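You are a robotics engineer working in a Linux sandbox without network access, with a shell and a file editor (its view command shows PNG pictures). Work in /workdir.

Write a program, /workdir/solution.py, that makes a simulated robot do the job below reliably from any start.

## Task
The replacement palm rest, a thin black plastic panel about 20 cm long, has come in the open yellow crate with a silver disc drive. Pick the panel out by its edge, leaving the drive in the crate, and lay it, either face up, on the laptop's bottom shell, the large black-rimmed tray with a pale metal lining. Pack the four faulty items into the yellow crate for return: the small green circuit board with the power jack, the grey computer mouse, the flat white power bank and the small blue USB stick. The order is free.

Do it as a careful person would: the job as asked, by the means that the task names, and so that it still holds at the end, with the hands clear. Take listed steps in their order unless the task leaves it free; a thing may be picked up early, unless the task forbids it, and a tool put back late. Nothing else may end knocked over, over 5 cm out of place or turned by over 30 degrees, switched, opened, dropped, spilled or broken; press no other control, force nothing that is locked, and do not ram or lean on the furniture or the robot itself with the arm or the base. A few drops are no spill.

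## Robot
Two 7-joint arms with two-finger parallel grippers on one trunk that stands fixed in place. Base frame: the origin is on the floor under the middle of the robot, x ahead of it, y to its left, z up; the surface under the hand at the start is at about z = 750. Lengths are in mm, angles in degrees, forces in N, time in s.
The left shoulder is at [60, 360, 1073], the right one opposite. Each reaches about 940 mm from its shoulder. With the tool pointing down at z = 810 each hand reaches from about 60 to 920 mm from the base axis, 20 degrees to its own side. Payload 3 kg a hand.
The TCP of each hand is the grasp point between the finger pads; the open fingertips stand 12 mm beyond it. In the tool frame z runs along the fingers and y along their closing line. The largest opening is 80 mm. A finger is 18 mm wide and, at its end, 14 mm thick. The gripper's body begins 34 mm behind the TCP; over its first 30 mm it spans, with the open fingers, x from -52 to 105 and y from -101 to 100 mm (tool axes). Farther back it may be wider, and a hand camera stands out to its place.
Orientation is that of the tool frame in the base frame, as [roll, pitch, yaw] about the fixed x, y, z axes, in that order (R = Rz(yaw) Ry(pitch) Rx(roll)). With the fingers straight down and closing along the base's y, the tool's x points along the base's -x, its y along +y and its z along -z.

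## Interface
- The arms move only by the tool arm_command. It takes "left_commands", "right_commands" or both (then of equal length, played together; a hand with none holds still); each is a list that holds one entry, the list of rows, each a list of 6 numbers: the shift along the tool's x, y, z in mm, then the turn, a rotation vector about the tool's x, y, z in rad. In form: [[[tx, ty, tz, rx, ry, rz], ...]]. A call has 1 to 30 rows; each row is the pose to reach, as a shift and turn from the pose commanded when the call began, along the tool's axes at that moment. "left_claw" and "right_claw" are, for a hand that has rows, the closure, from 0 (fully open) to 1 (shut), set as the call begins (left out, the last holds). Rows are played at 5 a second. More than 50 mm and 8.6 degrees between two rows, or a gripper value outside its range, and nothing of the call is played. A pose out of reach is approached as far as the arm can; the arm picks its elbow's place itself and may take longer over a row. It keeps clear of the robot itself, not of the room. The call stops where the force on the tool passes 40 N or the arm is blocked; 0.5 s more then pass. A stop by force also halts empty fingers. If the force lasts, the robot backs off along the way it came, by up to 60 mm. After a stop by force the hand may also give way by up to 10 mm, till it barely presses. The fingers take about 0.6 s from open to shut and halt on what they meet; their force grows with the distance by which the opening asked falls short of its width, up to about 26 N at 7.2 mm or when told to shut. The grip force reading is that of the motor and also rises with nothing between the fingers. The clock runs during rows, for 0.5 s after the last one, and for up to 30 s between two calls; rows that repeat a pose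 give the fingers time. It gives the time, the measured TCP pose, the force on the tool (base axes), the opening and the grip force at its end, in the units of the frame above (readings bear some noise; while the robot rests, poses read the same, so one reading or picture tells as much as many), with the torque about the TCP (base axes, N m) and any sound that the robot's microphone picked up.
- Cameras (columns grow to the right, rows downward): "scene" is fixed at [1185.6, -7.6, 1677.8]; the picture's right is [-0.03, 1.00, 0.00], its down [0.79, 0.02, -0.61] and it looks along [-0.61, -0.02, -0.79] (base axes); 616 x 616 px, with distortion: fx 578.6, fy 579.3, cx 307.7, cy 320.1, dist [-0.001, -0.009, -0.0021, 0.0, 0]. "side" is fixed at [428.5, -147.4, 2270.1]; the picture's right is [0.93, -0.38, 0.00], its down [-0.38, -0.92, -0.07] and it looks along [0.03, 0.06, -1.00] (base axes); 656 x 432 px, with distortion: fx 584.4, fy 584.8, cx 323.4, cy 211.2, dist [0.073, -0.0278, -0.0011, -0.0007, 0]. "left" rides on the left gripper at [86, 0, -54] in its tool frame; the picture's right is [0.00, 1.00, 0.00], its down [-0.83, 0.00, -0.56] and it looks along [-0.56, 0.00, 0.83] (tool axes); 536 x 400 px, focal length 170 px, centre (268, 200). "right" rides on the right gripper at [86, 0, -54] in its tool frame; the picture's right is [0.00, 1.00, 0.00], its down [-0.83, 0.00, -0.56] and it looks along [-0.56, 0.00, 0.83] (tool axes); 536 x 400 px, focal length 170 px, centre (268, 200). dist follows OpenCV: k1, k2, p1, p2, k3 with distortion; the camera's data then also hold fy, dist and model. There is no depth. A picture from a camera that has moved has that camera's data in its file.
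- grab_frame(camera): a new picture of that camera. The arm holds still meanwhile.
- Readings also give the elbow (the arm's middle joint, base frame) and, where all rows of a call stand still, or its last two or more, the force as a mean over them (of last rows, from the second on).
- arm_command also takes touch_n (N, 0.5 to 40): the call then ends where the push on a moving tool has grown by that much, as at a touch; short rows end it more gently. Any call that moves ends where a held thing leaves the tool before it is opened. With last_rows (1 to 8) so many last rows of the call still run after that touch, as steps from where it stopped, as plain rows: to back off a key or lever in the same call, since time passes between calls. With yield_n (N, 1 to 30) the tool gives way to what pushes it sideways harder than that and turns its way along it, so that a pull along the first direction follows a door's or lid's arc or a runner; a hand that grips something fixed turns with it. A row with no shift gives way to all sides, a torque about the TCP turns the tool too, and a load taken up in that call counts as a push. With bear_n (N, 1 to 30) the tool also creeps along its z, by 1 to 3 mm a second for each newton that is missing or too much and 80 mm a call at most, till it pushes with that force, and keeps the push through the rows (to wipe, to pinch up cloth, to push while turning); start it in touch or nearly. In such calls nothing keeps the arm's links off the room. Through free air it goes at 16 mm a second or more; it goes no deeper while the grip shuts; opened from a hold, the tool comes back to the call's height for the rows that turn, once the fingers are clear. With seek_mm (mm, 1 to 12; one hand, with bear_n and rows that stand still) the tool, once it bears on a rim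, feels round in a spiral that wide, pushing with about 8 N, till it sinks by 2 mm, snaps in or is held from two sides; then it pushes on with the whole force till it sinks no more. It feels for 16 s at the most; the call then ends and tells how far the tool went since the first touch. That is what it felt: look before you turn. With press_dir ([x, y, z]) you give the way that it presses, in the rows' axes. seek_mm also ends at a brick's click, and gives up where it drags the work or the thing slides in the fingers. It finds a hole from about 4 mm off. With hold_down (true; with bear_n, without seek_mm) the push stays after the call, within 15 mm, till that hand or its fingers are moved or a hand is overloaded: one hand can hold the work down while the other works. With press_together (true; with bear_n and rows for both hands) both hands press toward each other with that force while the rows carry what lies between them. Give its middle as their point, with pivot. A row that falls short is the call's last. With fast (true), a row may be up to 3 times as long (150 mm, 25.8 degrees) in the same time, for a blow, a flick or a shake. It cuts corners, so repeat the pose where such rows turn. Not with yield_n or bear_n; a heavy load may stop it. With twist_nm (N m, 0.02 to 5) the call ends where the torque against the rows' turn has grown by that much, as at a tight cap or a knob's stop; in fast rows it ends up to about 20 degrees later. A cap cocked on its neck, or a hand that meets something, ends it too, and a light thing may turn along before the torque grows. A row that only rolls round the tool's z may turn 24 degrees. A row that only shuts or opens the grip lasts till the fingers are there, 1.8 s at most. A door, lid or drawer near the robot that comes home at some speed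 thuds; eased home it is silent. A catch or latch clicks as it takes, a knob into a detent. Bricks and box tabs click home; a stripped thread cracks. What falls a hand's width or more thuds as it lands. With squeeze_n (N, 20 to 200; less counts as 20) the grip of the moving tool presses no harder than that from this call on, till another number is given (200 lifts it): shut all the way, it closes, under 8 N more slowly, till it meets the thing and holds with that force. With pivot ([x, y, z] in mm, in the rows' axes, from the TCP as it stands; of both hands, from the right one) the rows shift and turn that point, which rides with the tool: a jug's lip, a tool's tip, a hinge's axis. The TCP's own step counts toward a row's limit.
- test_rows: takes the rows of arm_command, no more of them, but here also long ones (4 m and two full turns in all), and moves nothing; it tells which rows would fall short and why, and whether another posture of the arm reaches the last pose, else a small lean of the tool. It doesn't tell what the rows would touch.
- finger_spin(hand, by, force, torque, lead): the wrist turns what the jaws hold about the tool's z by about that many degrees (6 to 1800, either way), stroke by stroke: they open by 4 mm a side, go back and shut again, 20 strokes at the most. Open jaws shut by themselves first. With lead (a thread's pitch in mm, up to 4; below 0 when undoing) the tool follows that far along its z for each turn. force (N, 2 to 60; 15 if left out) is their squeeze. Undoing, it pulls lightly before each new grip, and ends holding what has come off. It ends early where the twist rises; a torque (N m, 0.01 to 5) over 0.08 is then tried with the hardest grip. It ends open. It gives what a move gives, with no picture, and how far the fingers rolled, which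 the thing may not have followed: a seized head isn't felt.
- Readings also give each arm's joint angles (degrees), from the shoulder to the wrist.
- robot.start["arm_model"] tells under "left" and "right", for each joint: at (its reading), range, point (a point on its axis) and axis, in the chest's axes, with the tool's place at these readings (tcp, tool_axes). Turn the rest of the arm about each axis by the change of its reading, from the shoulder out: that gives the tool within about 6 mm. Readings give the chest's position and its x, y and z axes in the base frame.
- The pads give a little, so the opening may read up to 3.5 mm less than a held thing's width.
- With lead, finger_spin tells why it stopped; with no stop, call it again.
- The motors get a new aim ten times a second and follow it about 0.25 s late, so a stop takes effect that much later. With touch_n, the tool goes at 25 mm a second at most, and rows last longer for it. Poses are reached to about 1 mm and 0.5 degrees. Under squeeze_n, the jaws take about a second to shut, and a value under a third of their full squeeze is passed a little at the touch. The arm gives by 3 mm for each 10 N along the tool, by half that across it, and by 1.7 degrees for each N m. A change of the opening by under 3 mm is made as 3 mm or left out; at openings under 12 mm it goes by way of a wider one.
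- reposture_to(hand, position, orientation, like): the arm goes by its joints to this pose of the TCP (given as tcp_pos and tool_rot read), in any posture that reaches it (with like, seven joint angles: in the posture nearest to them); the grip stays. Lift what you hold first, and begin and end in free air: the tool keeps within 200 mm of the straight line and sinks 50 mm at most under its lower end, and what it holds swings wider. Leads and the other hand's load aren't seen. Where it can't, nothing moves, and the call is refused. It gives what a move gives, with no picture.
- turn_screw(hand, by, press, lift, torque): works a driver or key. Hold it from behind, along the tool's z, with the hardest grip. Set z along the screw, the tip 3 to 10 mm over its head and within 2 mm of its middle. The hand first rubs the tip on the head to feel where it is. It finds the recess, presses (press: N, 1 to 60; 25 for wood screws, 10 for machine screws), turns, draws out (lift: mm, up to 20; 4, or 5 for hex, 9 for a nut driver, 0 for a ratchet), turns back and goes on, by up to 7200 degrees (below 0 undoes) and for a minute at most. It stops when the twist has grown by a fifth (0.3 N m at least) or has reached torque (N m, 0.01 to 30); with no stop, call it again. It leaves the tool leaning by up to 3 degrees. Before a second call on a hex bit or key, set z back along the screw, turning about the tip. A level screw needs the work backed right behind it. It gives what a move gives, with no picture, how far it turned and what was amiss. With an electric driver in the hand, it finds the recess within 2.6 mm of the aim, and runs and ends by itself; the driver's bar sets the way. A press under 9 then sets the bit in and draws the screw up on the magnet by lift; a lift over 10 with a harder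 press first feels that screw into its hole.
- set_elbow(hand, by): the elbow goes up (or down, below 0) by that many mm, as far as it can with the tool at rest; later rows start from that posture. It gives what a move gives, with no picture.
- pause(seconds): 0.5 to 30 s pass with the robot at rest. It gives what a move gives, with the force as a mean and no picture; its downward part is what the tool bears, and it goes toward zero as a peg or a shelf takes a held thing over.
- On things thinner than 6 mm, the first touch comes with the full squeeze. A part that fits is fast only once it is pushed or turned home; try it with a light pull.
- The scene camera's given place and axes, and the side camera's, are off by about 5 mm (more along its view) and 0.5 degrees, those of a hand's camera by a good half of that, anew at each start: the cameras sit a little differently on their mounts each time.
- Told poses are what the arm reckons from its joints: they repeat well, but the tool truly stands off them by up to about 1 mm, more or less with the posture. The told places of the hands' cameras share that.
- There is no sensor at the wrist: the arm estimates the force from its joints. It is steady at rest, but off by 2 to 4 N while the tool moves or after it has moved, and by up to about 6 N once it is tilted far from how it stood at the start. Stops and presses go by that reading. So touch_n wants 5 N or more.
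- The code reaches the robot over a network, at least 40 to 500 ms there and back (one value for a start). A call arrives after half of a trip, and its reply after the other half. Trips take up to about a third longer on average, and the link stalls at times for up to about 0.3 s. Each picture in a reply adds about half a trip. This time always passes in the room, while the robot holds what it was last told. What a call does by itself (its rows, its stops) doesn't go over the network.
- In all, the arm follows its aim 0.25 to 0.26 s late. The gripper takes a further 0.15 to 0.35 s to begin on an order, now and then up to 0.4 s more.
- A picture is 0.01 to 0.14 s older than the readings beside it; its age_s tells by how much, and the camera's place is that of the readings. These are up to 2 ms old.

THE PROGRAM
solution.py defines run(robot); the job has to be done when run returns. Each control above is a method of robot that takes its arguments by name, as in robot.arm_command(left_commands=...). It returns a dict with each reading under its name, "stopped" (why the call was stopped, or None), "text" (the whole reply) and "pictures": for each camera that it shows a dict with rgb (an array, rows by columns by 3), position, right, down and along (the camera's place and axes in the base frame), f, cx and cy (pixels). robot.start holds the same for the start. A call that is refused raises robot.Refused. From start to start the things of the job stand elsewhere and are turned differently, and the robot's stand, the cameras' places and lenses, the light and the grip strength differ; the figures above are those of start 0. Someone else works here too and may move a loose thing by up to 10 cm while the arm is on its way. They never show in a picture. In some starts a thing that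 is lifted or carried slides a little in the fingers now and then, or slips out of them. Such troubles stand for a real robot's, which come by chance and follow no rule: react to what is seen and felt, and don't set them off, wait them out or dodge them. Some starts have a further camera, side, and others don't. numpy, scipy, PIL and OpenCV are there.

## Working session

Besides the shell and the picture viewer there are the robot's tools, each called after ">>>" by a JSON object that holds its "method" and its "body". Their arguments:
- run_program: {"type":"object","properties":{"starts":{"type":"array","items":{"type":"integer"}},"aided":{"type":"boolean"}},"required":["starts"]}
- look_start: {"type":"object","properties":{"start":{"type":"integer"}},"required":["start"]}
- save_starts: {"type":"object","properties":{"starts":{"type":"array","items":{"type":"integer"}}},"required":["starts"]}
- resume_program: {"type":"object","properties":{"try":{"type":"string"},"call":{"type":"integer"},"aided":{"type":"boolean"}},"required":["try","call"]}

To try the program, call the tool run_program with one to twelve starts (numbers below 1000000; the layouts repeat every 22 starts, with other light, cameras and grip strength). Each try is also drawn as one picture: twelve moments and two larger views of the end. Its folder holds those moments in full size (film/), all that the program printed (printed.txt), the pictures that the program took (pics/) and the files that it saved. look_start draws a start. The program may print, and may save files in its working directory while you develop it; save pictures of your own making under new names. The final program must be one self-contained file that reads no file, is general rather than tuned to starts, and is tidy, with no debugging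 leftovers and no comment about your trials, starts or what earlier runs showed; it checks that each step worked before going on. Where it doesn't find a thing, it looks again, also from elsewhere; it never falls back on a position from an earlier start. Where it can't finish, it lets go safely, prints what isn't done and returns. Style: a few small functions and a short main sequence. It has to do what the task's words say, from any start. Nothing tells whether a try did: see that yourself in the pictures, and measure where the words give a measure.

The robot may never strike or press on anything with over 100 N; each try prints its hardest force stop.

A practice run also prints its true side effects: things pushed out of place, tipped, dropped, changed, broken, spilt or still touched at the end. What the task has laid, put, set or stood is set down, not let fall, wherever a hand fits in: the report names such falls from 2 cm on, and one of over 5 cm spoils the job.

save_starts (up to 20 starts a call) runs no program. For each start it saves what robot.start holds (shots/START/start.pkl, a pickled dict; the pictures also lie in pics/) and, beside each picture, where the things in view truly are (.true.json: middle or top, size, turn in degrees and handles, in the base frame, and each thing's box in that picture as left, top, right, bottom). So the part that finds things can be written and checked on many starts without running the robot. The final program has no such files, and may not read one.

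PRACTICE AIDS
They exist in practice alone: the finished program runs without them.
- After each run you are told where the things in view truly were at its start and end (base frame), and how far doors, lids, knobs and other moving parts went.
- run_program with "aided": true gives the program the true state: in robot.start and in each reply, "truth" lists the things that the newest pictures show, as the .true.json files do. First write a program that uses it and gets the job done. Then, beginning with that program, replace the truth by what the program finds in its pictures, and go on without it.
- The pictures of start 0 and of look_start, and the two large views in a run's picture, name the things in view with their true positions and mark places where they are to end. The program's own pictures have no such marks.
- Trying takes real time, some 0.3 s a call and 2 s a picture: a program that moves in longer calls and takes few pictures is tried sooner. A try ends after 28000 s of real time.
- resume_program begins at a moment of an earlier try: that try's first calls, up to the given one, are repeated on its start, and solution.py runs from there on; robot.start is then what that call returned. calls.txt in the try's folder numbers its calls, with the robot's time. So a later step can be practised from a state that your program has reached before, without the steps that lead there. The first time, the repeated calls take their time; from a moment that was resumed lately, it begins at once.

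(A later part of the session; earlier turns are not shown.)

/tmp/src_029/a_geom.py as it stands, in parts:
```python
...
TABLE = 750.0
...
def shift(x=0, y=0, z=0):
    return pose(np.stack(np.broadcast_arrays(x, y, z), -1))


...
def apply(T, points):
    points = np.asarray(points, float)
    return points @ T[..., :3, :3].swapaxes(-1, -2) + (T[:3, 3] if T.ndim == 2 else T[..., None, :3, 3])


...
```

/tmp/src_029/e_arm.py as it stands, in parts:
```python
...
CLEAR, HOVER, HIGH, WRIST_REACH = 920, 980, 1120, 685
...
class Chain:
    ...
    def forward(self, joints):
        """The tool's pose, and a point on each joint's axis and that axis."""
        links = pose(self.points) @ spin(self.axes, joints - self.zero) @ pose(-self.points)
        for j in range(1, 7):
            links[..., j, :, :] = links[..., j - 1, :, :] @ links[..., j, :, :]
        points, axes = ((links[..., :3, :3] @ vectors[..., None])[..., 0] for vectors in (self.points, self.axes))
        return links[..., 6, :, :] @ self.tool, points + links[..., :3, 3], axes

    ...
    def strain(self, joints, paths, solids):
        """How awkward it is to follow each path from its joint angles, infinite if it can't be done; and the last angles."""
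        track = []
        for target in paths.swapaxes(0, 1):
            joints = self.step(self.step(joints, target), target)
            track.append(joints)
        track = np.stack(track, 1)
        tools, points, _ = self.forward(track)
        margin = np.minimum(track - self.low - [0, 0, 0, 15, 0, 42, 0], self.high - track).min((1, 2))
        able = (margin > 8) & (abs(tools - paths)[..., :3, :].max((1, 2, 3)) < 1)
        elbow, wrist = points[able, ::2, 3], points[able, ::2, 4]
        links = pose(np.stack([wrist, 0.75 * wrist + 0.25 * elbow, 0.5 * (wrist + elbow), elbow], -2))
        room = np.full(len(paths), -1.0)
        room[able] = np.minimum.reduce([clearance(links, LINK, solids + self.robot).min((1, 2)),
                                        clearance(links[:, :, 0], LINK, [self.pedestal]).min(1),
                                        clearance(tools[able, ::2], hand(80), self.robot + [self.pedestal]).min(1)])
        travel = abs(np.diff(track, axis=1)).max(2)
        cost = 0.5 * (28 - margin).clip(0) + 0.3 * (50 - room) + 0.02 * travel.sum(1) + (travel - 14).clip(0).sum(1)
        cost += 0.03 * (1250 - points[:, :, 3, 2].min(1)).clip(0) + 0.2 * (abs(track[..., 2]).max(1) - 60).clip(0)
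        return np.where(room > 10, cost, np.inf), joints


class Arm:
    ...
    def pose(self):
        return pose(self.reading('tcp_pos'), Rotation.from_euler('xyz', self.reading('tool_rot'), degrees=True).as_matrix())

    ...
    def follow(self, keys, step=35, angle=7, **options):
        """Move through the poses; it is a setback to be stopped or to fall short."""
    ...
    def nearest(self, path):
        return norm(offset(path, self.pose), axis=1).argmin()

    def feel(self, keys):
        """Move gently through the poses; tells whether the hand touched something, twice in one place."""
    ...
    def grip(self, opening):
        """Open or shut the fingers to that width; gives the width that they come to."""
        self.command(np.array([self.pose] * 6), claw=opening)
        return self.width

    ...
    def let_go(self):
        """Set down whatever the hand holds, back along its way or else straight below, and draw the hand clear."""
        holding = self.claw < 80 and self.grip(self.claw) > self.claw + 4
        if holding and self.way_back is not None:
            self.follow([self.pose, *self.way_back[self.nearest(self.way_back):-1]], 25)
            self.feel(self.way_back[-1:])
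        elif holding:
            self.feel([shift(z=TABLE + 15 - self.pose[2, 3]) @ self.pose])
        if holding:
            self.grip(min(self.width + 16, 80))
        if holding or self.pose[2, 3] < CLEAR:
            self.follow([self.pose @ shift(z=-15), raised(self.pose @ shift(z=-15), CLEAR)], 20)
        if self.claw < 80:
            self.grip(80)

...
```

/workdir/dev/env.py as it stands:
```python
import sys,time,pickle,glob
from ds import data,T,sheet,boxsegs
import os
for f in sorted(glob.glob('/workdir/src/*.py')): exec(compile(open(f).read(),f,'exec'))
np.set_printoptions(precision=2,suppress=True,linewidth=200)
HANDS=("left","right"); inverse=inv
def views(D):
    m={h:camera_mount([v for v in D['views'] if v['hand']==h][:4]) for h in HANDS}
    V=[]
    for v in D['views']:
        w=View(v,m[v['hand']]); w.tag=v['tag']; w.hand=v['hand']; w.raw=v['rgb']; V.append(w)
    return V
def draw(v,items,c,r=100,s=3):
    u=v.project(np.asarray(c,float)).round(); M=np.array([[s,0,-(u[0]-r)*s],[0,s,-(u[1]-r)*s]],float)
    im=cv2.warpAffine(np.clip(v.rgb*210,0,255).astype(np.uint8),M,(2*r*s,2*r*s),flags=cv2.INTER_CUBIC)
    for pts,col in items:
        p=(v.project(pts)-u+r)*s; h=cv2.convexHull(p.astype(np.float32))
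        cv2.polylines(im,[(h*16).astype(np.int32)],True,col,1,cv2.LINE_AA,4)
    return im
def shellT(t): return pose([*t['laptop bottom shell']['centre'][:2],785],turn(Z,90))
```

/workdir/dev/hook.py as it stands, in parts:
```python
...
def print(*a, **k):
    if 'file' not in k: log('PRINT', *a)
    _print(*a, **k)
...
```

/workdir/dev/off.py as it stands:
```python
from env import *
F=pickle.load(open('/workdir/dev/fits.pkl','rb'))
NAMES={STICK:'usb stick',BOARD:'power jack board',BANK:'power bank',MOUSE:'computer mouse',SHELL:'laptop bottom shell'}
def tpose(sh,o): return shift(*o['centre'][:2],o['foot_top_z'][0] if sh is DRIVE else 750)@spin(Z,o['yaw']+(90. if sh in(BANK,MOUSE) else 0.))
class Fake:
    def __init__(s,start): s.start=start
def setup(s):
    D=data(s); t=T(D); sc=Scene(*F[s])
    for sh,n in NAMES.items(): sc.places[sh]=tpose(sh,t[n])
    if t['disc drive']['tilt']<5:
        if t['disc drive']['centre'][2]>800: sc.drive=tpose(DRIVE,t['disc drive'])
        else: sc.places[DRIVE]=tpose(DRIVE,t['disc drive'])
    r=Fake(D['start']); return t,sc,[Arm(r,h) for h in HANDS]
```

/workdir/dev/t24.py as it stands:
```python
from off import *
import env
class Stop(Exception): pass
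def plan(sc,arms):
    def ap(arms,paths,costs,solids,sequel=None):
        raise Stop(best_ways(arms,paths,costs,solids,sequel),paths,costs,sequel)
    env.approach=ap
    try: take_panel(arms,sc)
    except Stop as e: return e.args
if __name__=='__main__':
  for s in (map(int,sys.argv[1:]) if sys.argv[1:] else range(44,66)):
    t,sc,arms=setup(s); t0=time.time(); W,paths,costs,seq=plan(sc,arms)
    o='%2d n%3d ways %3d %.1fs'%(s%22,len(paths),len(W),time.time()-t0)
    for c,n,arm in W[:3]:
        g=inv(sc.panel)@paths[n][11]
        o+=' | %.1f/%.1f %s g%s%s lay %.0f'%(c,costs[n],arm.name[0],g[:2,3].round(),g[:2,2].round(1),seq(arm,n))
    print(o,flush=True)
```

>>> {"method": "run_program", "body": {"starts": [107,105,100,99,75,80], "aided": true}}

```text
start 107: the program ran to its end; ended at 467 s after 188 calls; force stops 0; side effects: none; picture: runs/029_start107/film.png
truly, at the start (base frame, mm): palm rest middle [499.0, -14.0, 834.0], turned 171.0 degrees; laptop bottom shell middle [881.0, 33.0, 775.0], turned 90.0 degrees; power bank middle [552.0, 419.0, 758.0], turned 74.0 degrees; parts bin middle [597.0, -26.0, 812.0], turned -9.0 degrees; power jack board middle [471.0, 266.0, 757.0], turned -43.0 degrees; computer mouse middle [580.0, -432.0, 769.0], turned 68.0 degrees; usb stick middle [608.0, 219.0, 754.0], turned -31.0 degrees; disc drive middle [477.0, -29.0, 811.0], turned 171.0 degrees; disc drive tray middle [475.0, -39.0, 806.0], slid to 0.0 (shut 0.0, open 95.0)
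truly, at the end (base frame, mm): palm rest middle [884.0, 23.0, 786.0], turned -84.0 degrees; laptop bottom shell middle [881.0, 33.0, 775.0], turned 90.0 degrees; power bank middle [613.0, -27.0, 772.0], turned 81.0 degrees; parts bin middle [612.0, -29.0, 812.0], turned -9.0 degrees; power jack board middle [630.0, -95.0, 770.0], turned -5.0 degrees; computer mouse middle [615.0, -26.0, 799.0], turned 79.0 degrees; usb stick middle [625.0, -94.0, 758.0], turned 171.0 degrees
truly, parts that move: disc drive tray slides from 0 (shut) to 95 (open) mm: 0 at the start, 0 to 0 on the way, 0 at the end; tweezers leg turns from 0 (shut) to 6 (open) degrees: -0 at the start, -0 to -0 on the way, -0 at the end; fan rotor turns from 0 (shut) to 360 (open) degrees: 0 at the start, 0 to 0 on the way, 0 at the end; bit case lid turns from 0 (shut) to 180 (open) degrees: 180 at the start, 180 to 180 on the way, 180 at the end; multimeter dial turns from 0 (shut) to 120 (open) degrees: 0 at the start, 0 to 0 on the way, 0 at the end; bench socket switch turns from -14 (shut) to 14 (open) degrees: -14 at the start, -14 to -14 on the way, -14 at the end; disc drive eject button slides from 0 (shut) to 2 (open) mm: -0 at the start, -0 to -0 on the way, -0 at the end; board holder jaw slides from 0 (shut) to 60 (open) mm: -0 at the start, -0 to -0 on the way, -0 at the end
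The drive is not seen lying in the crate; it is left where it is.
sim 467 s, real 553 s

start 105: the program ran to its end; ended at 338 s after 143 calls; force stops 0; side effects: none; picture: runs/029_start105/film.png
truly, at the start (base frame, mm): palm rest middle [360.0, -100.0, 881.0], turned -180.0 degrees; laptop bottom shell middle [731.0, -67.0, 775.0], turned 90.0 degrees; power bank middle [421.0, 464.0, 757.0], turned 20.0 degrees; parts bin middle [381.0, -57.0, 812.0], turned 26.0 degrees; power jack board middle [416.0, 149.0, 757.0], turned 172.0 degrees; computer mouse middle [357.0, -383.0, 769.0], turned -110.0 degrees; usb stick middle [323.0, 130.0, 754.0], turned 40.0 degrees; disc drive eject button middle [377.0, -173.0, 890.0], slid to -0.0 (shut 0.0, open 2.0); disc drive tray middle [352.0, -119.0, 889.0], slid to 0.0 (shut 0.0, open 95.0); disc drive middle [356.0, -108.0, 890.0], turned -173.0 degrees; tweezers leg middle [552.0, 203.0, 754.0], turned to -0.0 degrees (shut 0.0, open 6.0); tweezers middle [558.0, 206.0, 754.0], turned 90.0 degrees; steel parts dish middle [630.0, 250.0, 759.0], turned 86.0 degrees; small plastic cup middle [600.0, 430.0, 772.0], turned 90.0 degrees; foam swab middle [618.0, 484.0, 753.0], turned 1.0 degrees; soldering iron cord middle [732.0, -327.0, 777.0]
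truly, at the end (base frame, mm): palm rest middle [736.0, -68.0, 783.0], turned -103.0 degrees; laptop bottom shell middle [731.0, -67.0, 775.0], turned 90.0 degrees; power bank middle [373.0, -59.0, 782.0], turned -65.0 degrees; parts bin middle [374.0, -61.0, 812.0], turned 25.0 degrees; power jack board middle [380.0, -156.0, 767.0], turned -153.0 degrees; computer mouse middle [381.0, -57.0, 808.0], turned -61.0 degrees; usb stick middle [379.0, -126.0, 771.0], turned 2.0 degrees
truly, parts that move: disc drive eject button slides from 0 (shut) to 2 (open) mm: -0 at the start, -0 to -0 on the way, -0 at the end; disc drive tray slides from 0 (shut) to 95 (open) mm: 0 at the start, 0 to 0 on the way, 0 at the end; tweezers leg turns from 0 (shut) to 6 (open) degrees: -0 at the start, -0 to -0 on the way, -0 at the end; multimeter dial turns from 0 (shut) to 120 (open) degrees: 0 at the start, 0 to 0 on the way, 0 at the end; bit case lid turns from 0 (shut) to 180 (open) degrees: 180 at the start, 180 to 180 on the way, 180 at the end; bench socket switch turns from -14 (shut) to 14 (open) degrees: -14 at the start, -14 to -14 on the way, -14 at the end; fan rotor turns from 0 (shut) to 360 (open) degrees: 0 at the start, 0 to 0 on the way, 0 at the end
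sim 338 s, real 397 s

start 100: the program ran to its end; ended at 406 s after 165 calls; force stops 0; side effects: none; picture: runs/029_start100/film.png
truly, at the start (base frame, mm): palm rest middle [414.0, -26.0, 847.0], turned -175.0 degrees; laptop bottom shell middle [781.0, 33.0, 775.0], turned 90.0 degrees; power bank middle [428.0, 360.0, 758.0], turned -136.0 degrees; parts bin middle [425.0, -75.0, 812.0], turned 95.0 degrees; power jack board middle [550.0, 156.0, 757.0], turned 173.0 degrees; computer mouse middle [489.0, -406.0, 769.0], turned -154.0 degrees; usb stick middle [501.0, 229.0, 754.0], turned 142.0 degrees; disc drive middle [414.0, -53.0, 816.0], turned -175.0 degrees; disc drive tray middle [410.0, -57.0, 806.0], slid to 0.0 (shut 0.0, open 95.0); tweezers leg middle [602.0, 303.0, 754.0], turned to -0.0 degrees (shut 0.0, open 6.0); tweezers middle [608.0, 306.0, 754.0], turned 90.0 degrees; steel parts dish middle [680.0, 350.0, 759.0], turned 86.0 degrees; soldering iron cord middle [782.0, -227.0, 777.0]
truly, at the end (base frame, mm): palm rest middle [779.0, 33.0, 784.0], turned 178.0 degrees; laptop bottom shell middle [781.0, 33.0, 775.0], turned 90.0 degrees; power bank middle [424.0, -76.0, 790.0], turned -175.0 degrees; parts bin middle [425.0, -76.0, 812.0], turned 95.0 degrees; power jack board middle [480.0, -39.0, 774.0], turned 94.0 degrees; computer mouse middle [424.0, -75.0, 817.0], turned -173.0 degrees; usb stick middle [504.0, -33.0, 758.0], turned 93.0 degrees
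truly, parts that move: disc drive tray slides from 0 (shut) to 95 (open) mm: 0 at the start, 0 to 0 on the way, 0 at the end; tweezers leg turns from 0 (shut) to 6 (open) degrees: -0 at the start, -0 to -0 on the way, -0 at the end; bit case lid turns from 0 (shut) to 180 (open) degrees: 180 at the start, 180 to 180 on the way, 180 at the end; bench socket switch turns from -14 (shut) to 14 (open) degrees: -14 at the start, -14 to -14 on the way, -14 at the end; fan rotor turns from 0 (shut) to 360 (open) degrees: 0 at the start, 0 to 0 on the way, 0 at the end; hinge leaf turns from 0 (shut) to 175 (open) degrees: -0 at the start, -0 to -0 on the way, -0 at the end; multimeter dial turns from 0 (shut) to 120 (open) degrees: 0 at the start, 0 to 0 on the way, 0 at the end; board holder jaw slides from 0 (shut) to 60 (open) mm: -0 at the start, -0 to -0 on the way, -0 at the end
Setback: the right arm was stopped: stopped in row 13 (right hand): the held thing left the tool; the commanded pose is now the measured one
sim 406 s, real 490 s

start 99: the program ran to its end; ended at 562 s after 246 calls; force stops 0; side effects: none; picture: runs/029_start99/film.png
truly, at the start (base frame, mm): palm rest middle [311.0, -37.0, 841.0], turned -179.0 degrees; laptop bottom shell middle [681.0, 33.0, 775.0], turned 90.0 degrees; power bank middle [395.0, 302.0, 758.0], turned -87.0 degrees; parts bin middle [326.0, -76.0, 812.0], turned -89.0 degrees; power jack board middle [256.0, 160.0, 757.0], turned 19.0 degrees; computer mouse middle [285.0, -367.0, 769.0], turned -69.0 degrees; usb stick middle [340.0, 164.0, 754.0], turned -71.0 degrees; soldering iron cord middle [682.0, -227.0, 777.0]; soldering iron plug middle [565.0, -420.0, 807.0], turned 90.0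 degrees; disc drive middle [317.0, -80.0, 808.0], turned -179.0 degrees; display hinge rail middle [741.0, -165.0, 754.0], turned 177.0 degrees; disc drive tray middle [312.0, -86.0, 799.0], slid to 0.0 (shut 0.0, open 95.0); laptop display middle [696.0, 19.0, 758.0], turned 90.0 degrees; copper braid coil middle [793.0, -183.0, 752.0], turned 90.0 degrees; card reader board middle [812.0, -223.0, 751.0], turned 90.0 degrees; tweezers leg middle [502.0, 303.0, 754.0], turned to -0.0 degrees (shut 0.0, open 6.0)
truly, at the end (base frame, mm): palm rest middle [704.0, 35.0, 786.0], turned -90.0 degrees; laptop bottom shell middle [681.0, 33.0, 775.0], turned 90.0 degrees; power bank middle [326.0, -76.0, 782.0], turned 1.0 degrees; parts bin middle [326.0, -77.0, 812.0], turned -89.0 degrees; power jack board middle [240.0, -51.0, 766.0], turned -93.0 degrees; computer mouse middle [322.0, -73.0, 810.0], turned 177.0 degrees; usb stick middle [267.0, -50.0, 771.0], turned -90.0 degrees
truly, parts that move: disc drive tray slides from 0 (shut) to 95 (open) mm: 0 at the start, 0 to 0 on the way, 0 at the end; tweezers leg turns from 0 (shut) to 6 (open) degrees: -0 at the start, -0 to -0 on the way, -0 at the end; bit case lid turns from 0 (shut) to 180 (open) degrees: 180 at the start, 180 to 180 on the way, 180 at the end; fan rotor turns from 0 (shut) to 360 (open) degrees: 0 at the start, 0 to 0 on the way, 0 at the end; bench socket switch turns from -14 (shut) to 14 (open) degrees: -14 at the start, -14 to -14 on the way, -14 at the end; hinge leaf turns from 0 (shut) to 175 (open) degrees: -0 at the start, -0 to -0 on the way, -0 at the end; board holder jaw slides from 0 (shut) to 60 (open) mm: -0 at the start, -0 to -0 on the way, -0 at the end; multimeter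 dial turns from 0 (shut) to 120 (open) degrees: 0 at the start, 0 to 0 on the way, 0 at the end
Setback: the USB stick has moved
Setback: the circuit board is not seen in the crate
Setback: the circuit board is not seen in the crate
sim 562 s, real 636 s

start 75: the program ran to its end; ended at 1183 s after 519 calls; force stops 1, the hardest at 43 N; side effects: parts bin was pushed out of place; picture: runs/029_start75/film.png
truly, at the start (base frame, mm): palm rest middle [460.0, -50.0, 881.0], turned -180.0 degrees; laptop bottom shell middle [831.0, -17.0, 775.0], turned 90.0 degrees; power bank middle [441.0, 454.0, 757.0], turned -85.0 degrees; parts bin middle [445.0, -106.0, 812.0], turned -177.0 degrees; power jack board middle [398.0, 216.0, 757.0], turned -152.0 degrees; computer mouse middle [436.0, -336.0, 769.0], turned 24.0 degrees; usb stick middle [486.0, 163.0, 754.0], turned 20.0 degrees; disc drive middle [456.0, -58.0, 890.0], turned -173.0 degrees; disc drive tray middle [452.0, -69.0, 889.0], slid to 0.0 (shut 0.0, open 95.0); tweezers leg middle [652.0, 253.0, 754.0], turned to -0.0 degrees (shut 0.0, open 6.0); tweezers middle [658.0, 256.0, 754.0], turned 90.0 degrees; soldering iron cord middle [832.0, -277.0, 777.0]; steel parts dish middle [730.0, 300.0, 759.0], turned 86.0 degrees
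truly, at the end (base frame, mm): palm rest middle [494.0, -75.0, 812.0], turned -19.0 degrees; laptop bottom shell middle [831.0, -17.0, 775.0], turned 90.0 degrees; power bank middle [417.0, -273.0, 791.0], turned 126.0 degrees; parts bin middle [415.0, -270.0, 812.0], turned -144.0 degrees; power jack board middle [359.0, -232.0, 770.0], turned -155.0 degrees; computer mouse middle [421.0, -270.0, 818.0], turned -57.0 degrees; usb stick middle [362.0, -228.0, 758.0], turned 35.0 degrees
truly, parts that move: disc drive tray slides from 0 (shut) to 95 (open) mm: 0 at the start, 0 to 0 on the way, 0 at the end; tweezers leg turns from 0 (shut) to 6 (open) degrees: -0 at the start, -0 to -0 on the way, -0 at the end; bit case lid turns from 0 (shut) to 180 (open) degrees: 180 at the start, 180 to 180 on the way, 180 at the end; disc drive eject button slides from 0 (shut) to 2 (open) mm: -0 at the start, -0 to -0 on the way, -0 at the end; fan rotor turns from 0 (shut) to 360 (open) degrees: 0 at the start, 0 to 0 on the way, 0 at the end; hinge leaf turns from 0 (shut) to 175 (open) degrees: -0 at the start, -0 to -0 on the way, -0 at the end; bench socket switch turns from -14 (shut) to 14 (open) degrees: -14 at the start, -14 to -14 on the way, -14 at the end; board holder jaw slides from 0 (shut) to 60 (open) mm: -0 at the start, -0 to -0 on the way, -0 at the end
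Setback: the left arm fell short
Setback: the left arm was stopped: stopped in row 3 (left hand): the force on the tool passed its limit at 43 N (the readings are from after the stop); the commanded pose is now the measured one
Setback: the panel is not to be seen
Setback: the panel is not to be seen
Setback: the panel is not to be seen
Setback: the panel is not to be seen
Setback: the panel is not to be seen
Not done: laying the panel on the shell.
sim 1183 s, real 1521 s

start 80: the program ran to its end; ended at 377 s after 140 calls; force stops 0; side effects: none; picture: runs/029_start80/film.png
truly, at the start (base frame, mm): palm rest middle [410.0, 0.0, 881.0], turned 180.0 degrees; laptop bottom shell middle [781.0, 33.0, 775.0], turned 90.0 degrees; power bank middle [448.0, 549.0, 757.0], turned 44.0 degrees; parts bin middle [446.0, -38.0, 812.0], turned 124.0 degrees; power jack board middle [536.0, 293.0, 757.0], turned -14.0 degrees; computer mouse middle [380.0, -364.0, 769.0], turned -21.0 degrees; usb stick middle [461.0, 204.0, 754.0], turned 92.0 degrees; disc drive middle [406.0, -8.0, 890.0], turned -173.0 degrees; disc drive tray middle [402.0, -19.0, 889.0], slid to 0.0 (shut 0.0, open 95.0); soldering iron cord middle [782.0, -227.0, 777.0]; laptop display middle [796.0, 19.0, 758.0], turned 90.0 degrees; tweezers leg middle [602.0, 303.0, 754.0], turned to -0.0 degrees (shut 0.0, open 6.0); tweezers middle [608.0, 306.0, 754.0], turned 90.0 degrees; display hinge rail middle [840.0, -165.0, 754.0], turned 177.0 degrees; soldering iron plug middle [665.0, -420.0, 807.0], turned 90.0 degrees; steel parts dish middle [680.0, 350.0, 759.0], turned 86.0 degrees
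truly, at the end (base frame, mm): palm rest middle [785.0, 80.0, 785.0], turned 87.0 degrees; laptop bottom shell middle [781.0, 32.0, 775.0], turned 90.0 degrees; power bank middle [447.0, -44.0, 782.0], turned 33.0 degrees; parts bin middle [449.0, -42.0, 812.0], turned 123.0 degrees; power jack board middle [475.0, 13.0, 783.0], turned -57.0 degrees; computer mouse middle [447.0, -43.0, 809.0], turned 33.0 degrees; usb stick middle [478.0, 21.0, 771.0], turned 124.0 degrees
truly, parts that move: disc drive tray slides from 0 (shut) to 95 (open) mm: 0 at the start, 0 to 0 on the way, 0 at the end; tweezers leg turns from 0 (shut) to 6 (open) degrees: -0 at the start, -0 to -0 on the way, -0 at the end; bit case lid turns from 0 (shut) to 180 (open) degrees: 180 at the start, 180 to 180 on the way, 180 at the end; bench socket switch turns from -14 (shut) to 14 (open) degrees: -14 at the start, -14 to -14 on the way, -14 at the end; disc drive eject button slides from 0 (shut) to 2 (open) mm: -0 at the start, -0 to -0 on the way, -0 at the end; fan rotor turns from 0 (shut) to 360 (open) degrees: 0 at the start, 0 to 0 on the way, 0 at the end; multimeter dial turns from 0 (shut) to 120 (open) degrees: 0 at the start, 0 to 0 on the way, 0 at the end
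sim 377 s, real 445 s
```

```bash
cd /workdir; dev/lg 029_start75 | grep -v 'best_ways (288' | sed -n '/find_panel/,$p' | cut -c1-200 | head -40
```

```text
 69.0 84 #35 find_panel (([459. , -51.1, 881.5, -0. , 0. , 0.1]), (65.0), ([460, -50, 881], -180, 0))
 69.0 85 #35 find_shape ('drive', ([455.9, -59.1, 884. , 7.1]), 0.96, ([456, -58, 890], -173, 0), 'pic', 12)
 69.0 94 #35 best_ways (144, 2, ((15.4), 5.8, 'left'))
 69.0 95 #35 best_ways (144, 7, ((15.8), 5.8, 'left'))
 69.0 95 #35 best_ways (144, 6, ((9.7), 4.5, 'left'))
 69.0 96 #35 best_ways (144, 3, ((14.9), 4.5, 'left'))
 69.0 97 #35 best_ways (144, 6, ((6.9), 1.8, 'left'))
 69.0 98 #35 best_ways (144, 6, ((14.0), 4.5, 'left'))
 69.0 98 #35 best_ways (144, 4, ((15.2), 5.8, 'left'))
 69.0 99 #35 best_ways (144, 10, ((23.2), 12.2, 'left'))
 69.0 99 #35 best_ways (144, 7, ((9.7), 4.5, 'left'))
 69.0 100 #35 best_ways (144, 3, ((13.6), 4.5, 'left'))
 69.0 101 #35 best_ways (144, 1, ((15.1), 5.8, 'left'))
 69.0 101 #35 best_ways (144, 7, ((8.9), 4.5, 'left'))
 69.0 103 #35 best_ways (144, 10, ((23.6), 3, 'left'))
 69.0 103 #35 best_ways (144, 9, ((23.9), 3, 'left'))
 69.0 103 #35 best_ways (144, 7, ((6.6), 1.8, 'left'))
 69.0 103 #35 best_ways (144, 7, ((16.5), 6.2, 'left'))
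 69.0 104 #35 best_ways (144, 3, ((13.3), 4.5, 'left'))
 69.0 104 #35 best_ways (144, 7, ((8.4), 4.5, 'left'))
 69.0 105 #35 best_ways (144, 11, ((23.5), 3, 'left'))
 69.0 106 #35 best_ways (144, 4, ((15.1), 5.8, 'left'))
 69.0 106 #35 best_ways (144, 9, ((17.1), 6.2, 'left'))
 69.0 108 #35 best_ways (144, 10, ((23.7), 3, 'left'))
 69.0 109 #35 best_ways (144, 5, ((15.1), 5.8, 'left'))
 69.0 110 #35 best_ways (144, 6, ((17.8), 3, 'left'))
 69.0 110 #35 best_ways (144, 1, ((15.0), 5.8, 'left'))
 69.0 111 #35 best_ways (144, 3, ((15.6), 7.5, 'right'))
 69.0 112 #35 best_ways (144, 3, ((32.5), 7.5, 'left'))
 69.0 113 #35 best_ways (144, 10, ((24.3), 3, 'left'))
 69.0 115 #35 best_ways (144, 0, [])
 69.0 119 #35 best_ways (144, 0, [])
 69.0 121 #35 best_ways (144, 0, [])
 69.0 121 #35 best_ways (144, 3, ((23.3), 10.8, 'left'))
 69.0 122 #35 best_ways (144, 9, ((18.2), 3, 'left'))
 69.0 123 #35 best_ways (144, 9, ((24.4), 3, 'left'))
 69.0 124 #35 best_ways (144, 0, [])
 69.0 124 #35 best_ways (144, 3, ((21.7), 10.5, 'left'))
 69.0 125 #35 best_ways (144, 9, ((24.1), 3, 'left'))
 69.0 127 #35 best_ways (144, 33, ((19.5), 2, 'right'))
```

```bash
cd /workdir; sed -i "s/-e 'best_ways (15'/-e 'best_ways (144' -e 'best_ways (25,'/" dev/lg; dev/lg 029_start75 | sed -n '/find_panel/,$p' | cut -c1-200 | head -36
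```

```text
 69.0 84 #35 find_panel (([459. , -51.1, 881.5, -0. , 0. , 0.1]), (65.0), ([460, -50, 881], -180, 0))
 69.0 85 #35 find_shape ('drive', ([455.9, -59.1, 884. , 7.1]), 0.96, ([456, -58, 890], -173, 0), 'pic', 12)
 69.0 130 #35 best_ways (3861, 102, ((35.1), 27.5, 'left'))
 101.4 154 #36 arm l 2 [ 454.4 -3.2 1119.9] [-180. 0. 85.] w 80.1 F [-0.8, 2, 1.9] q [ 0 -5 41 116 4 68 -55] 
 105.4 158 #37 arm l 16 [ 556.9 73.8 1120.4] [-90. -0. 150.] w 80.1 F [-0.9, 1.6, 1.1] q [-22 24 34 107 67 98 -36] 
 108.2 160 #38 arm l 6 [ 556.7 73.7 1120.1] [-90. -0. 150.] w 32.5 F [-0.7, 1.7, 1.1] q [-22 24 34 107 67 98 -36] 
 110.4 163 #39 arm l 7 [556. 72.9 909.3] [-90. 0. 150.] w 32.5 F [-2.3, -0.9, 2.3] q [-16 47 28 104 58 88 -52] 
 114.0 166 #40 arm l 9 [536.4 39.5 879.6] [-90. 0. 150.] w 32.5 F [-1.5, 0.4, 0.4] q [-13 50 29 105 60 84 -54] 
 116.4 169 #41 arm l 6 [536.6 39.4 879.9] [-90. 0. 150.] w 9.0 F [-1.1, -0.1, 1.7] q [-13 50 29 104 59 84 -54] 
 116.4 169 #41 INHAND palm rest [ 21.2 -0.9 115.8] tilt 0
 122.1 180 #42 truth moved palm rest [460, -50, 881] -> [470, -106, 869] -176.0 21
 122.1 180 #42 truth moved parts bin [445, -106, 812] -> [441, -106, 812] -177.0 0
 122.1 180 #42 truth moved disc drive [456, -58, 890] -> [433, -126, 863] -178.0 21
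 122.1 180 #42 arm l 20 [535.6 -11.9 896.6] [-100. 17. 152.] w 9.2 F [0.7, 0.8, -1.3] q [-10 43 33 110 64 70 -69] 
 122.1 180 #42 INHAND palm rest [ 21.3 1.8 116. ] tilt 21
 126.8 189 #43 truth moved palm rest [470, -106, 869] -> [453, -105, 839] -178.0 60
 126.8 189 #43 truth moved disc drive [433, -126, 863] -> [416, -125, 809] -177.0 52
 126.8 189 #43 arm l 20 [488.2 -14.1 905.5] [-131. 48. 134.] w 9.0 F [0.2, 0, -1.5] q [ -10 26 40 128 77 48 -108] 
 126.8 189 #43 INHAND palm rest [ 22.8 -1.6 115.8] tilt 60
 131.7 197 #44 truth moved disc drive [416, -125, 809] -> [439, -124, 760] -177.0 0
 131.7 197 #44 arm l 20 [ 501.3 -13.6 1064.8] [-162. 59. 109.] w 9.0 F [0.5, -0.6, 0.6] q [ -13 -1 42 131 82 51 -109] 
 131.7 197 #44 take_panel (([77.5, 90. ]), ([-0.5, -0.9]))
 133.1 199 #45 arm l 2 [ 501.2 -13.8 1099.3] [-162. 59. 109.] w 9.0 F [0.3, 0.4, -0.7] q [ -13 -5 42 130 81 54 -104] 
 137.2 206 #46 arm l 16 [ 768.2 -94.8 1100. ] [117. -14. 116.] w 9.0 F [-2.5, -1.4, 2] q [ 43 56 2 45 -67 74 -12] 
 140.0 210 #47 truth moved palm rest [844, -18, 1052] -> [844, -15, 870] 90.0 150
 140.0 210 #47 arm l 6 [767.7 -91.5 916.7] [117. -15. 116.] w 9.0 F [-2.4, -1.7, 2.9] q [ 44 66 -2 50 -70 67 2] 
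 142.7 215 #48 truth moved palm rest [844, -15, 870] -> [846, -15, 834] 91.0 152
 142.7 215 #48 arm l 7 [769.9 -93.6 877. ] [115. -14. 117.] w 9.0 F [-3.8, -0.2, 3.8] q [ 44 74 -3 42 -70 68 4] 
 142.7 215 #48 PRINT Setback: the left arm fell short
 144.7 218 #49 arm l 6 [769.9 -93.8 876.9] [115. -14. 117.] w 9.0 F [-3.4, 0.1, 3.5] q [ 44 74 -3 42 -70 68 4] 
 146.0 221 #50 truth moved palm rest [846, -15, 834] -> [849, -14, 834] 91.0 152
 146.0 221 #50 arm l 14 [773.1 -93.4 877.5] [115. -14. 117.] w 9.0 F [-2.7, -0.2, 2.5] q [ 44 74 -3 41 -70 68 4] row 2 (left hand): the arm was blocked (forearm on something outside); the co
 147.8 224 #51 arm l 4 [755.7 -76.3 989.1] [116. -14. 117.] w 9.0 F [-3.6, -0.3, 3.1] q [ 45 54 -3 62 -70 67 4] 
 151.4 230 #52 truth moved palm rest [831, 2, 944] -> [733, 28, 892] 157.0 115
 151.4 230 #52 arm l 14 [723.6 -17.9 997.9] [179. 1. 180.] w 17.1 F [0.5, -3, 12.1] q [ 20 47 17 61 -14 74 36] 
 151.4 230 #52 INHAND palm rest [ -7.3 43.5 107.1] tilt 115
```

View /workdir/runs/029_start75/film.png

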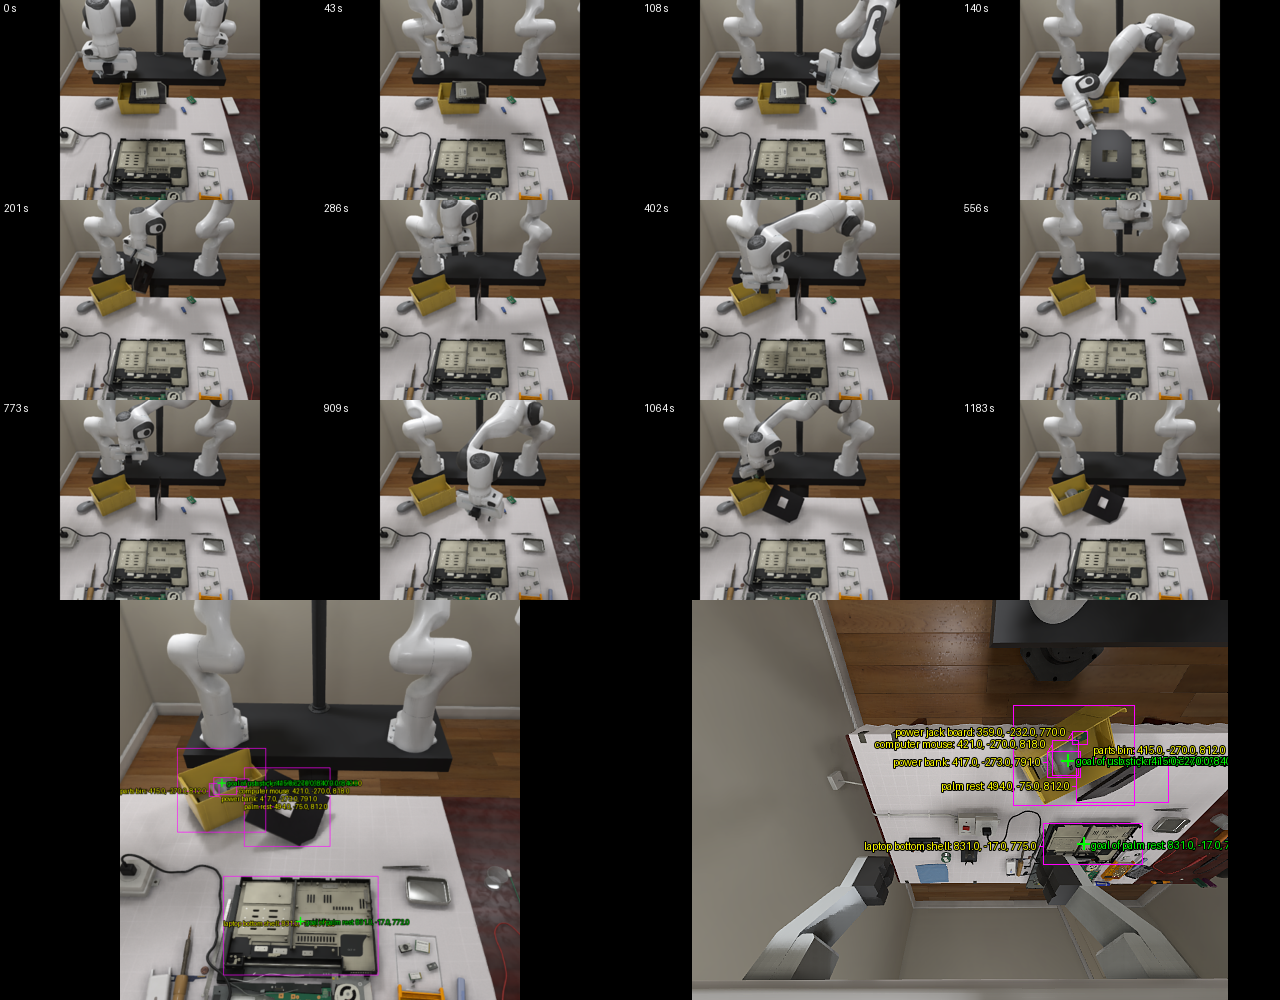

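```bash
cd /workdir/dev; cat > t27.py <<'E'
from off import *
t,sc,arms=setup(53); ch=arms[0].chain
for q in ([44,66,-2,50,-70,67,2],[44,74,-3,42,-70,68,4]):
    T_,P,A=ch.forward(np.array(q,float)); print(T_[:3,3],T_[:3,2],T_[:3,0]); print(np.c_[P,A])
    e,w=P[3],P[4]; print(apply(inv(sc.crate),np.array([w,0.75*w+0.25*e,0.5*(w+e)])))
E
python t27.py; grep -n 'blocked' ../runs/029_start75/log.txt | cut -c1-400; grep -l 'blocked' ../runs/*/log.txt
```

```text
[765.77 -94.34 917.99] [ 0.76  0.49 -0.43] [-0.42  0.87  0.26]
[[  59.9   360.1  1073.      0.      0.     -1.  ]
 [  59.9   360.1  1073.      0.69    0.72    0.  ]
 [ 267.55  159.5  1201.52   -0.66    0.63   -0.41]
 [ 293.6   138.31 1126.24    0.68    0.73    0.03]
 [ 573.75 -120.49 1032.18   -0.66    0.61    0.44]
 [ 573.75 -120.49 1032.18    0.52   -0.05    0.86]
 [ 690.06 -143.84  960.62   -0.76   -0.49    0.43]]
[[-128.33   22.81  282.18]
 [ -61.91  -45.6   305.69]
 [   4.51 -114.01  329.21]]
[772.19 -89.51 876.1 ] [ 0.76  0.52 -0.4 ] [-0.45  0.86  0.25]
[[  59.9   360.1  1073.      0.      0.     -1.  ]
 [  59.9   360.1  1073.      0.69    0.72   -0.  ]
 [ 278.4   149.03 1160.08   -0.69    0.67   -0.28]
 [ 297.66  136.38 1080.94    0.68    0.73    0.05]
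 [ 579.07 -121.1   987.01   -0.67    0.6     0.44]
 [ 579.07 -121.1   987.01    0.5    -0.06    0.86]
 [ 696.68 -141.09  916.57   -0.76   -0.52    0.4 ]]
[[-133.6    23.7   237.01]
 [ -66.85  -44.4   260.49]
 [  -0.1  -112.5   283.97]]
122: 146.0  221 #50       arm l 14 [773.1 -93.4 877.5] [115. -14. 117.] w 9.0 F [-2.7, -0.2, 2.5] q [ 44  74  -3  41 -70  68   4]  stopped in row 2 (left hand): the arm was blocked (forearm on something outside); the commanded pose is now the measured one
../runs/029_start75/log.txt
```

```bash
cd /workdir; python - <<'E'
s=open('src/e_arm.py').read()
s=s.replace("        tools, points, _ = self.forward(track)\n","        tools, points, axes = self.forward(track)\n")
s=s.replace('''        elbow, wrist = points[able, ::2, 3], points[able, ::2, 4]
        links = pose(np.stack([wrist, 0.75 * wrist + 0.25 * elbow, 0.5 * (wrist + elbow), elbow], -2))
''','''        elbow, wrist, bulge = points[able, ::2, 3], points[able, ::2, 4], -70 * axes[able, ::2, 5]
        forearm = 0.75 * wrist + 0.25 * elbow
        links = pose(np.stack([wrist, wrist + bulge, forearm, forearm + bulge, 0.5 * (wrist + elbow), elbow], -2))
''')
a=s.index("        holding = self.claw < 80"); b=s.index("        if holding or self.pose[2, 3] < CLEAR")
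s=s[:a]+'''        holding = self.claw < 80 and self.grip(self.claw) > self.claw + 4
        if holding:
            back = [shift(z=TABLE + 15 - self.pose[2, 3]) @ self.pose] if self.way_back is None else self.way_back[self.nearest(self.way_back):]
            with contextlib.suppress(Setback):
                self.follow([self.pose, *back[:-1]], 25)
                self.feel(back[-1:])
            self.grip(min(self.width + 16, 80))
'''+s[b:]
open('src/e_arm.py','w').write(s)
E
sed -n '/def let_go/,/def picture/p' src/e_arm.py; cd dev; python - <<'E'
from off import *
t,sc,arms=setup(53)
for a in arms: print(a.chain.axes[5], a.chain.points[4])
E
python t24.py 44 46 48 50 52 54 56 58 60 62 64 > /tmp/a & python t24.py 45 47 49 51 53 55 57 59 61 63 65 >/tmp/b; wait; cat /tmp/a /tmp/b | sort -n | cut -c1-120
```

```text
    def let_go(self):
        """Set down whatever the hand holds, back along its way or else straight below, and draw the hand clear."""
        holding = self.claw < 80 and self.grip(self.claw) > self.claw + 4
        if holding:
            back = [shift(z=TABLE + 15 - self.pose[2, 3]) @ self.pose] if self.way_back is None else self.way_back[self.nearest(self.way_back):]
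            with contextlib.suppress(Setback):
                self.follow([self.pose, *back[:-1]], 25)
                self.feel(back[-1:])
            self.grip(min(self.width + 16, 80))
        if holding or self.pose[2, 3] < CLEAR:
            self.follow([self.pose @ shift(z=-15), raised(self.pose @ shift(z=-15), CLEAR)], 20)
        if self.claw < 80:
            self.grip(80)

    def picture(self):
[0.12 0.99 0.  ] [ 515.3  305.4 1332.8]
[-0.45  0.89  0.  ] [ 439.4 -160.7 1312.8]
 0 n1126 ways  19 5.7s | 26.0/14.6 r g[ 45. -90.][-0.3  0.9] lay 2 | 26.8/17.9 r g[ 30. -90.][-0.5  0.9] lay 3 | 26.9/16
 1 n142 ways   8 1.3s | 8.7/2.9 r g[ -0. -90.][-0.3  0.9] lay 0 | 10.2/2.4 r g[ 15. -90.][-0.2  1. ] lay 0 | 11.1/1.5 r 
 2 n2747 ways 146 18.4s | 18.2/11.4 l g[78. 75.][-0.9 -0.5] lay 2 | 21.8/8.7 l g[30. 90.][-0.5 -0.9] lay 5 | 24.2/6.4 l 
 3 n3093 ways  27 20.8s | 32.4/14.3 l g[77. 90.][-0.9 -0.3] lay 0 | 33.5/17.0 l g[78. 75.][-0.9 -0.3] lay 0 | 33.8/18.4 
 4 n2066 ways  53 23.7s | 37.9/14.5 l g[-0. 90.][-0. -1.] lay 0 | 38.5/15.4 l g[15. 90.][-0. -1.] lay 0 | 38.9/13.9 l g[
 5 n3016 ways  23 7.1s | 21.1/12.6 l g[78. 75.][-1.  0.] lay 0 | 25.4/10.2 l g[75. 90.][ 0.2 -1. ] lay 0 | 26.1/8.7 l g[
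 6 n1355 ways   9 4.3s | 19.7/12.4 r g[ 15. -90.][-0.2  1. ] lay 1 | 19.8/13.6 r g[ 45. -90.][-0.3  0.9] lay 2 | 20.2/12
 7 n3431 ways  44 7.8s | 18.4/11.6 r g[78. 75.][-1. -0.] lay 0 | 18.5/11.6 l g[78. 75.][-1. -0.] lay 0 | 36.3/8.1 r g[60
 8 n3514 ways  29 7.7s | 17.8/6.9 l g[15. 90.][-0.3 -0.9] lay 0 | 17.9/5.5 l g[15. 90.][-0.2 -1. ] lay 0 | 18.2/6.4 l g[
 9 n3830 ways  95 38.9s | 34.8/14.8 l g[-15.  90.][ 0.3 -0.9] lay 1 | 35.8/13.9 l g[ 0. 90.][ 0.3 -0.9] lay 4 | 36.0/15.
10 n390 ways  29 5.4s | 2.5/0.9 r g[ 77. -15.][-1. -0.] lay 0 | 2.6/0.9 r g[ 15. -90.][0. 1.] lay 0 | 2.8/0.9 l g[78. 15
11 n254 ways  37 4.8s | 1.9/0.0 r g[ 0. 90.][-0. -1.] lay 0 | 2.8/0.9 r g[15. 90.][-0. -1.] lay 0 | 2.8/0.9 r g[-15.  90
12 n294 ways  42 5.3s | 1.5/0.0 r g[ 0. 90.][-0. -1.] lay 0 | 2.4/0.9 r g[15. 90.][-0. -1.] lay 0 | 2.4/0.9 r g[-15.  90
13 n2098 ways   9 4.0s | 17.6/13.3 r g[ 30. -90.][-0.3  0.9] lay 0 | 20.5/12.8 r g[ 45. -90.][-0.2  1. ] lay 0 | 21.5/11
14 n1518 ways  78 13.5s | 25.6/8.8 l g[30. 90.][-0.5 -0.9] lay 8 | 27.6/6.6 l g[15. 90.][-0.3 -0.9] lay 4 | 28.2/9.7 l g
15 n284 ways  32 3.8s | 2.5/0.9 l g[78.  0.][-1. -0.] lay 0 | 2.6/0.9 r g[78.  0.][-1. -0.] lay 0 | 3.3/1.7 l g[ 78. -15
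16 n178 ways  30 3.5s | 1.4/0.0 l g[77.  0.][-1.  0.] lay 0 | 1.7/0.0 r g[77. -0.][-1.  0.] lay 0 | 2.3/0.9 l g[ 77. -15
17 n1601 ways  15 6.1s | 32.6/25.6 r g[ 77. -90.][-0.8  0.6] lay 0 | 33.7/24.9 r g[ 77. -90.][-1.   0.2] lay 0 | 35.7/23
18 n601 ways  11 6.4s | 44.1/25.4 r g[-75. -90.][-0.3  0.9] lay 0 | 47.7/32.1 r g[-75. -90.][-0.3  0.9] lay 0 | 51.9/35.
19 n300 ways  53 13.6s | 5.2/3.6 l g[77. 60.][-1. -0.] lay 0 | 6.9/2.7 l g[78. 45.][-1. -0.] lay 2 | 14.4/3.6 r g[ 77. -
20 n3093 ways  11 14.2s | 27.3/14.3 l g[78. 75.][-1.  -0.2] lay 0 | 28.3/16.7 l g[78. 75.][-0.9 -0.3] lay 4 | 28.7/17.5 
21 n2929 ways  33 7.3s | 9.2/3.3 r g[ 0. 90.][ 0.2 -1. ] lay 0 | 10.2/4.2 r g[15. 90.][ 0.2 -1. ] lay 0 | 10.2/1.8 r g[ 
```

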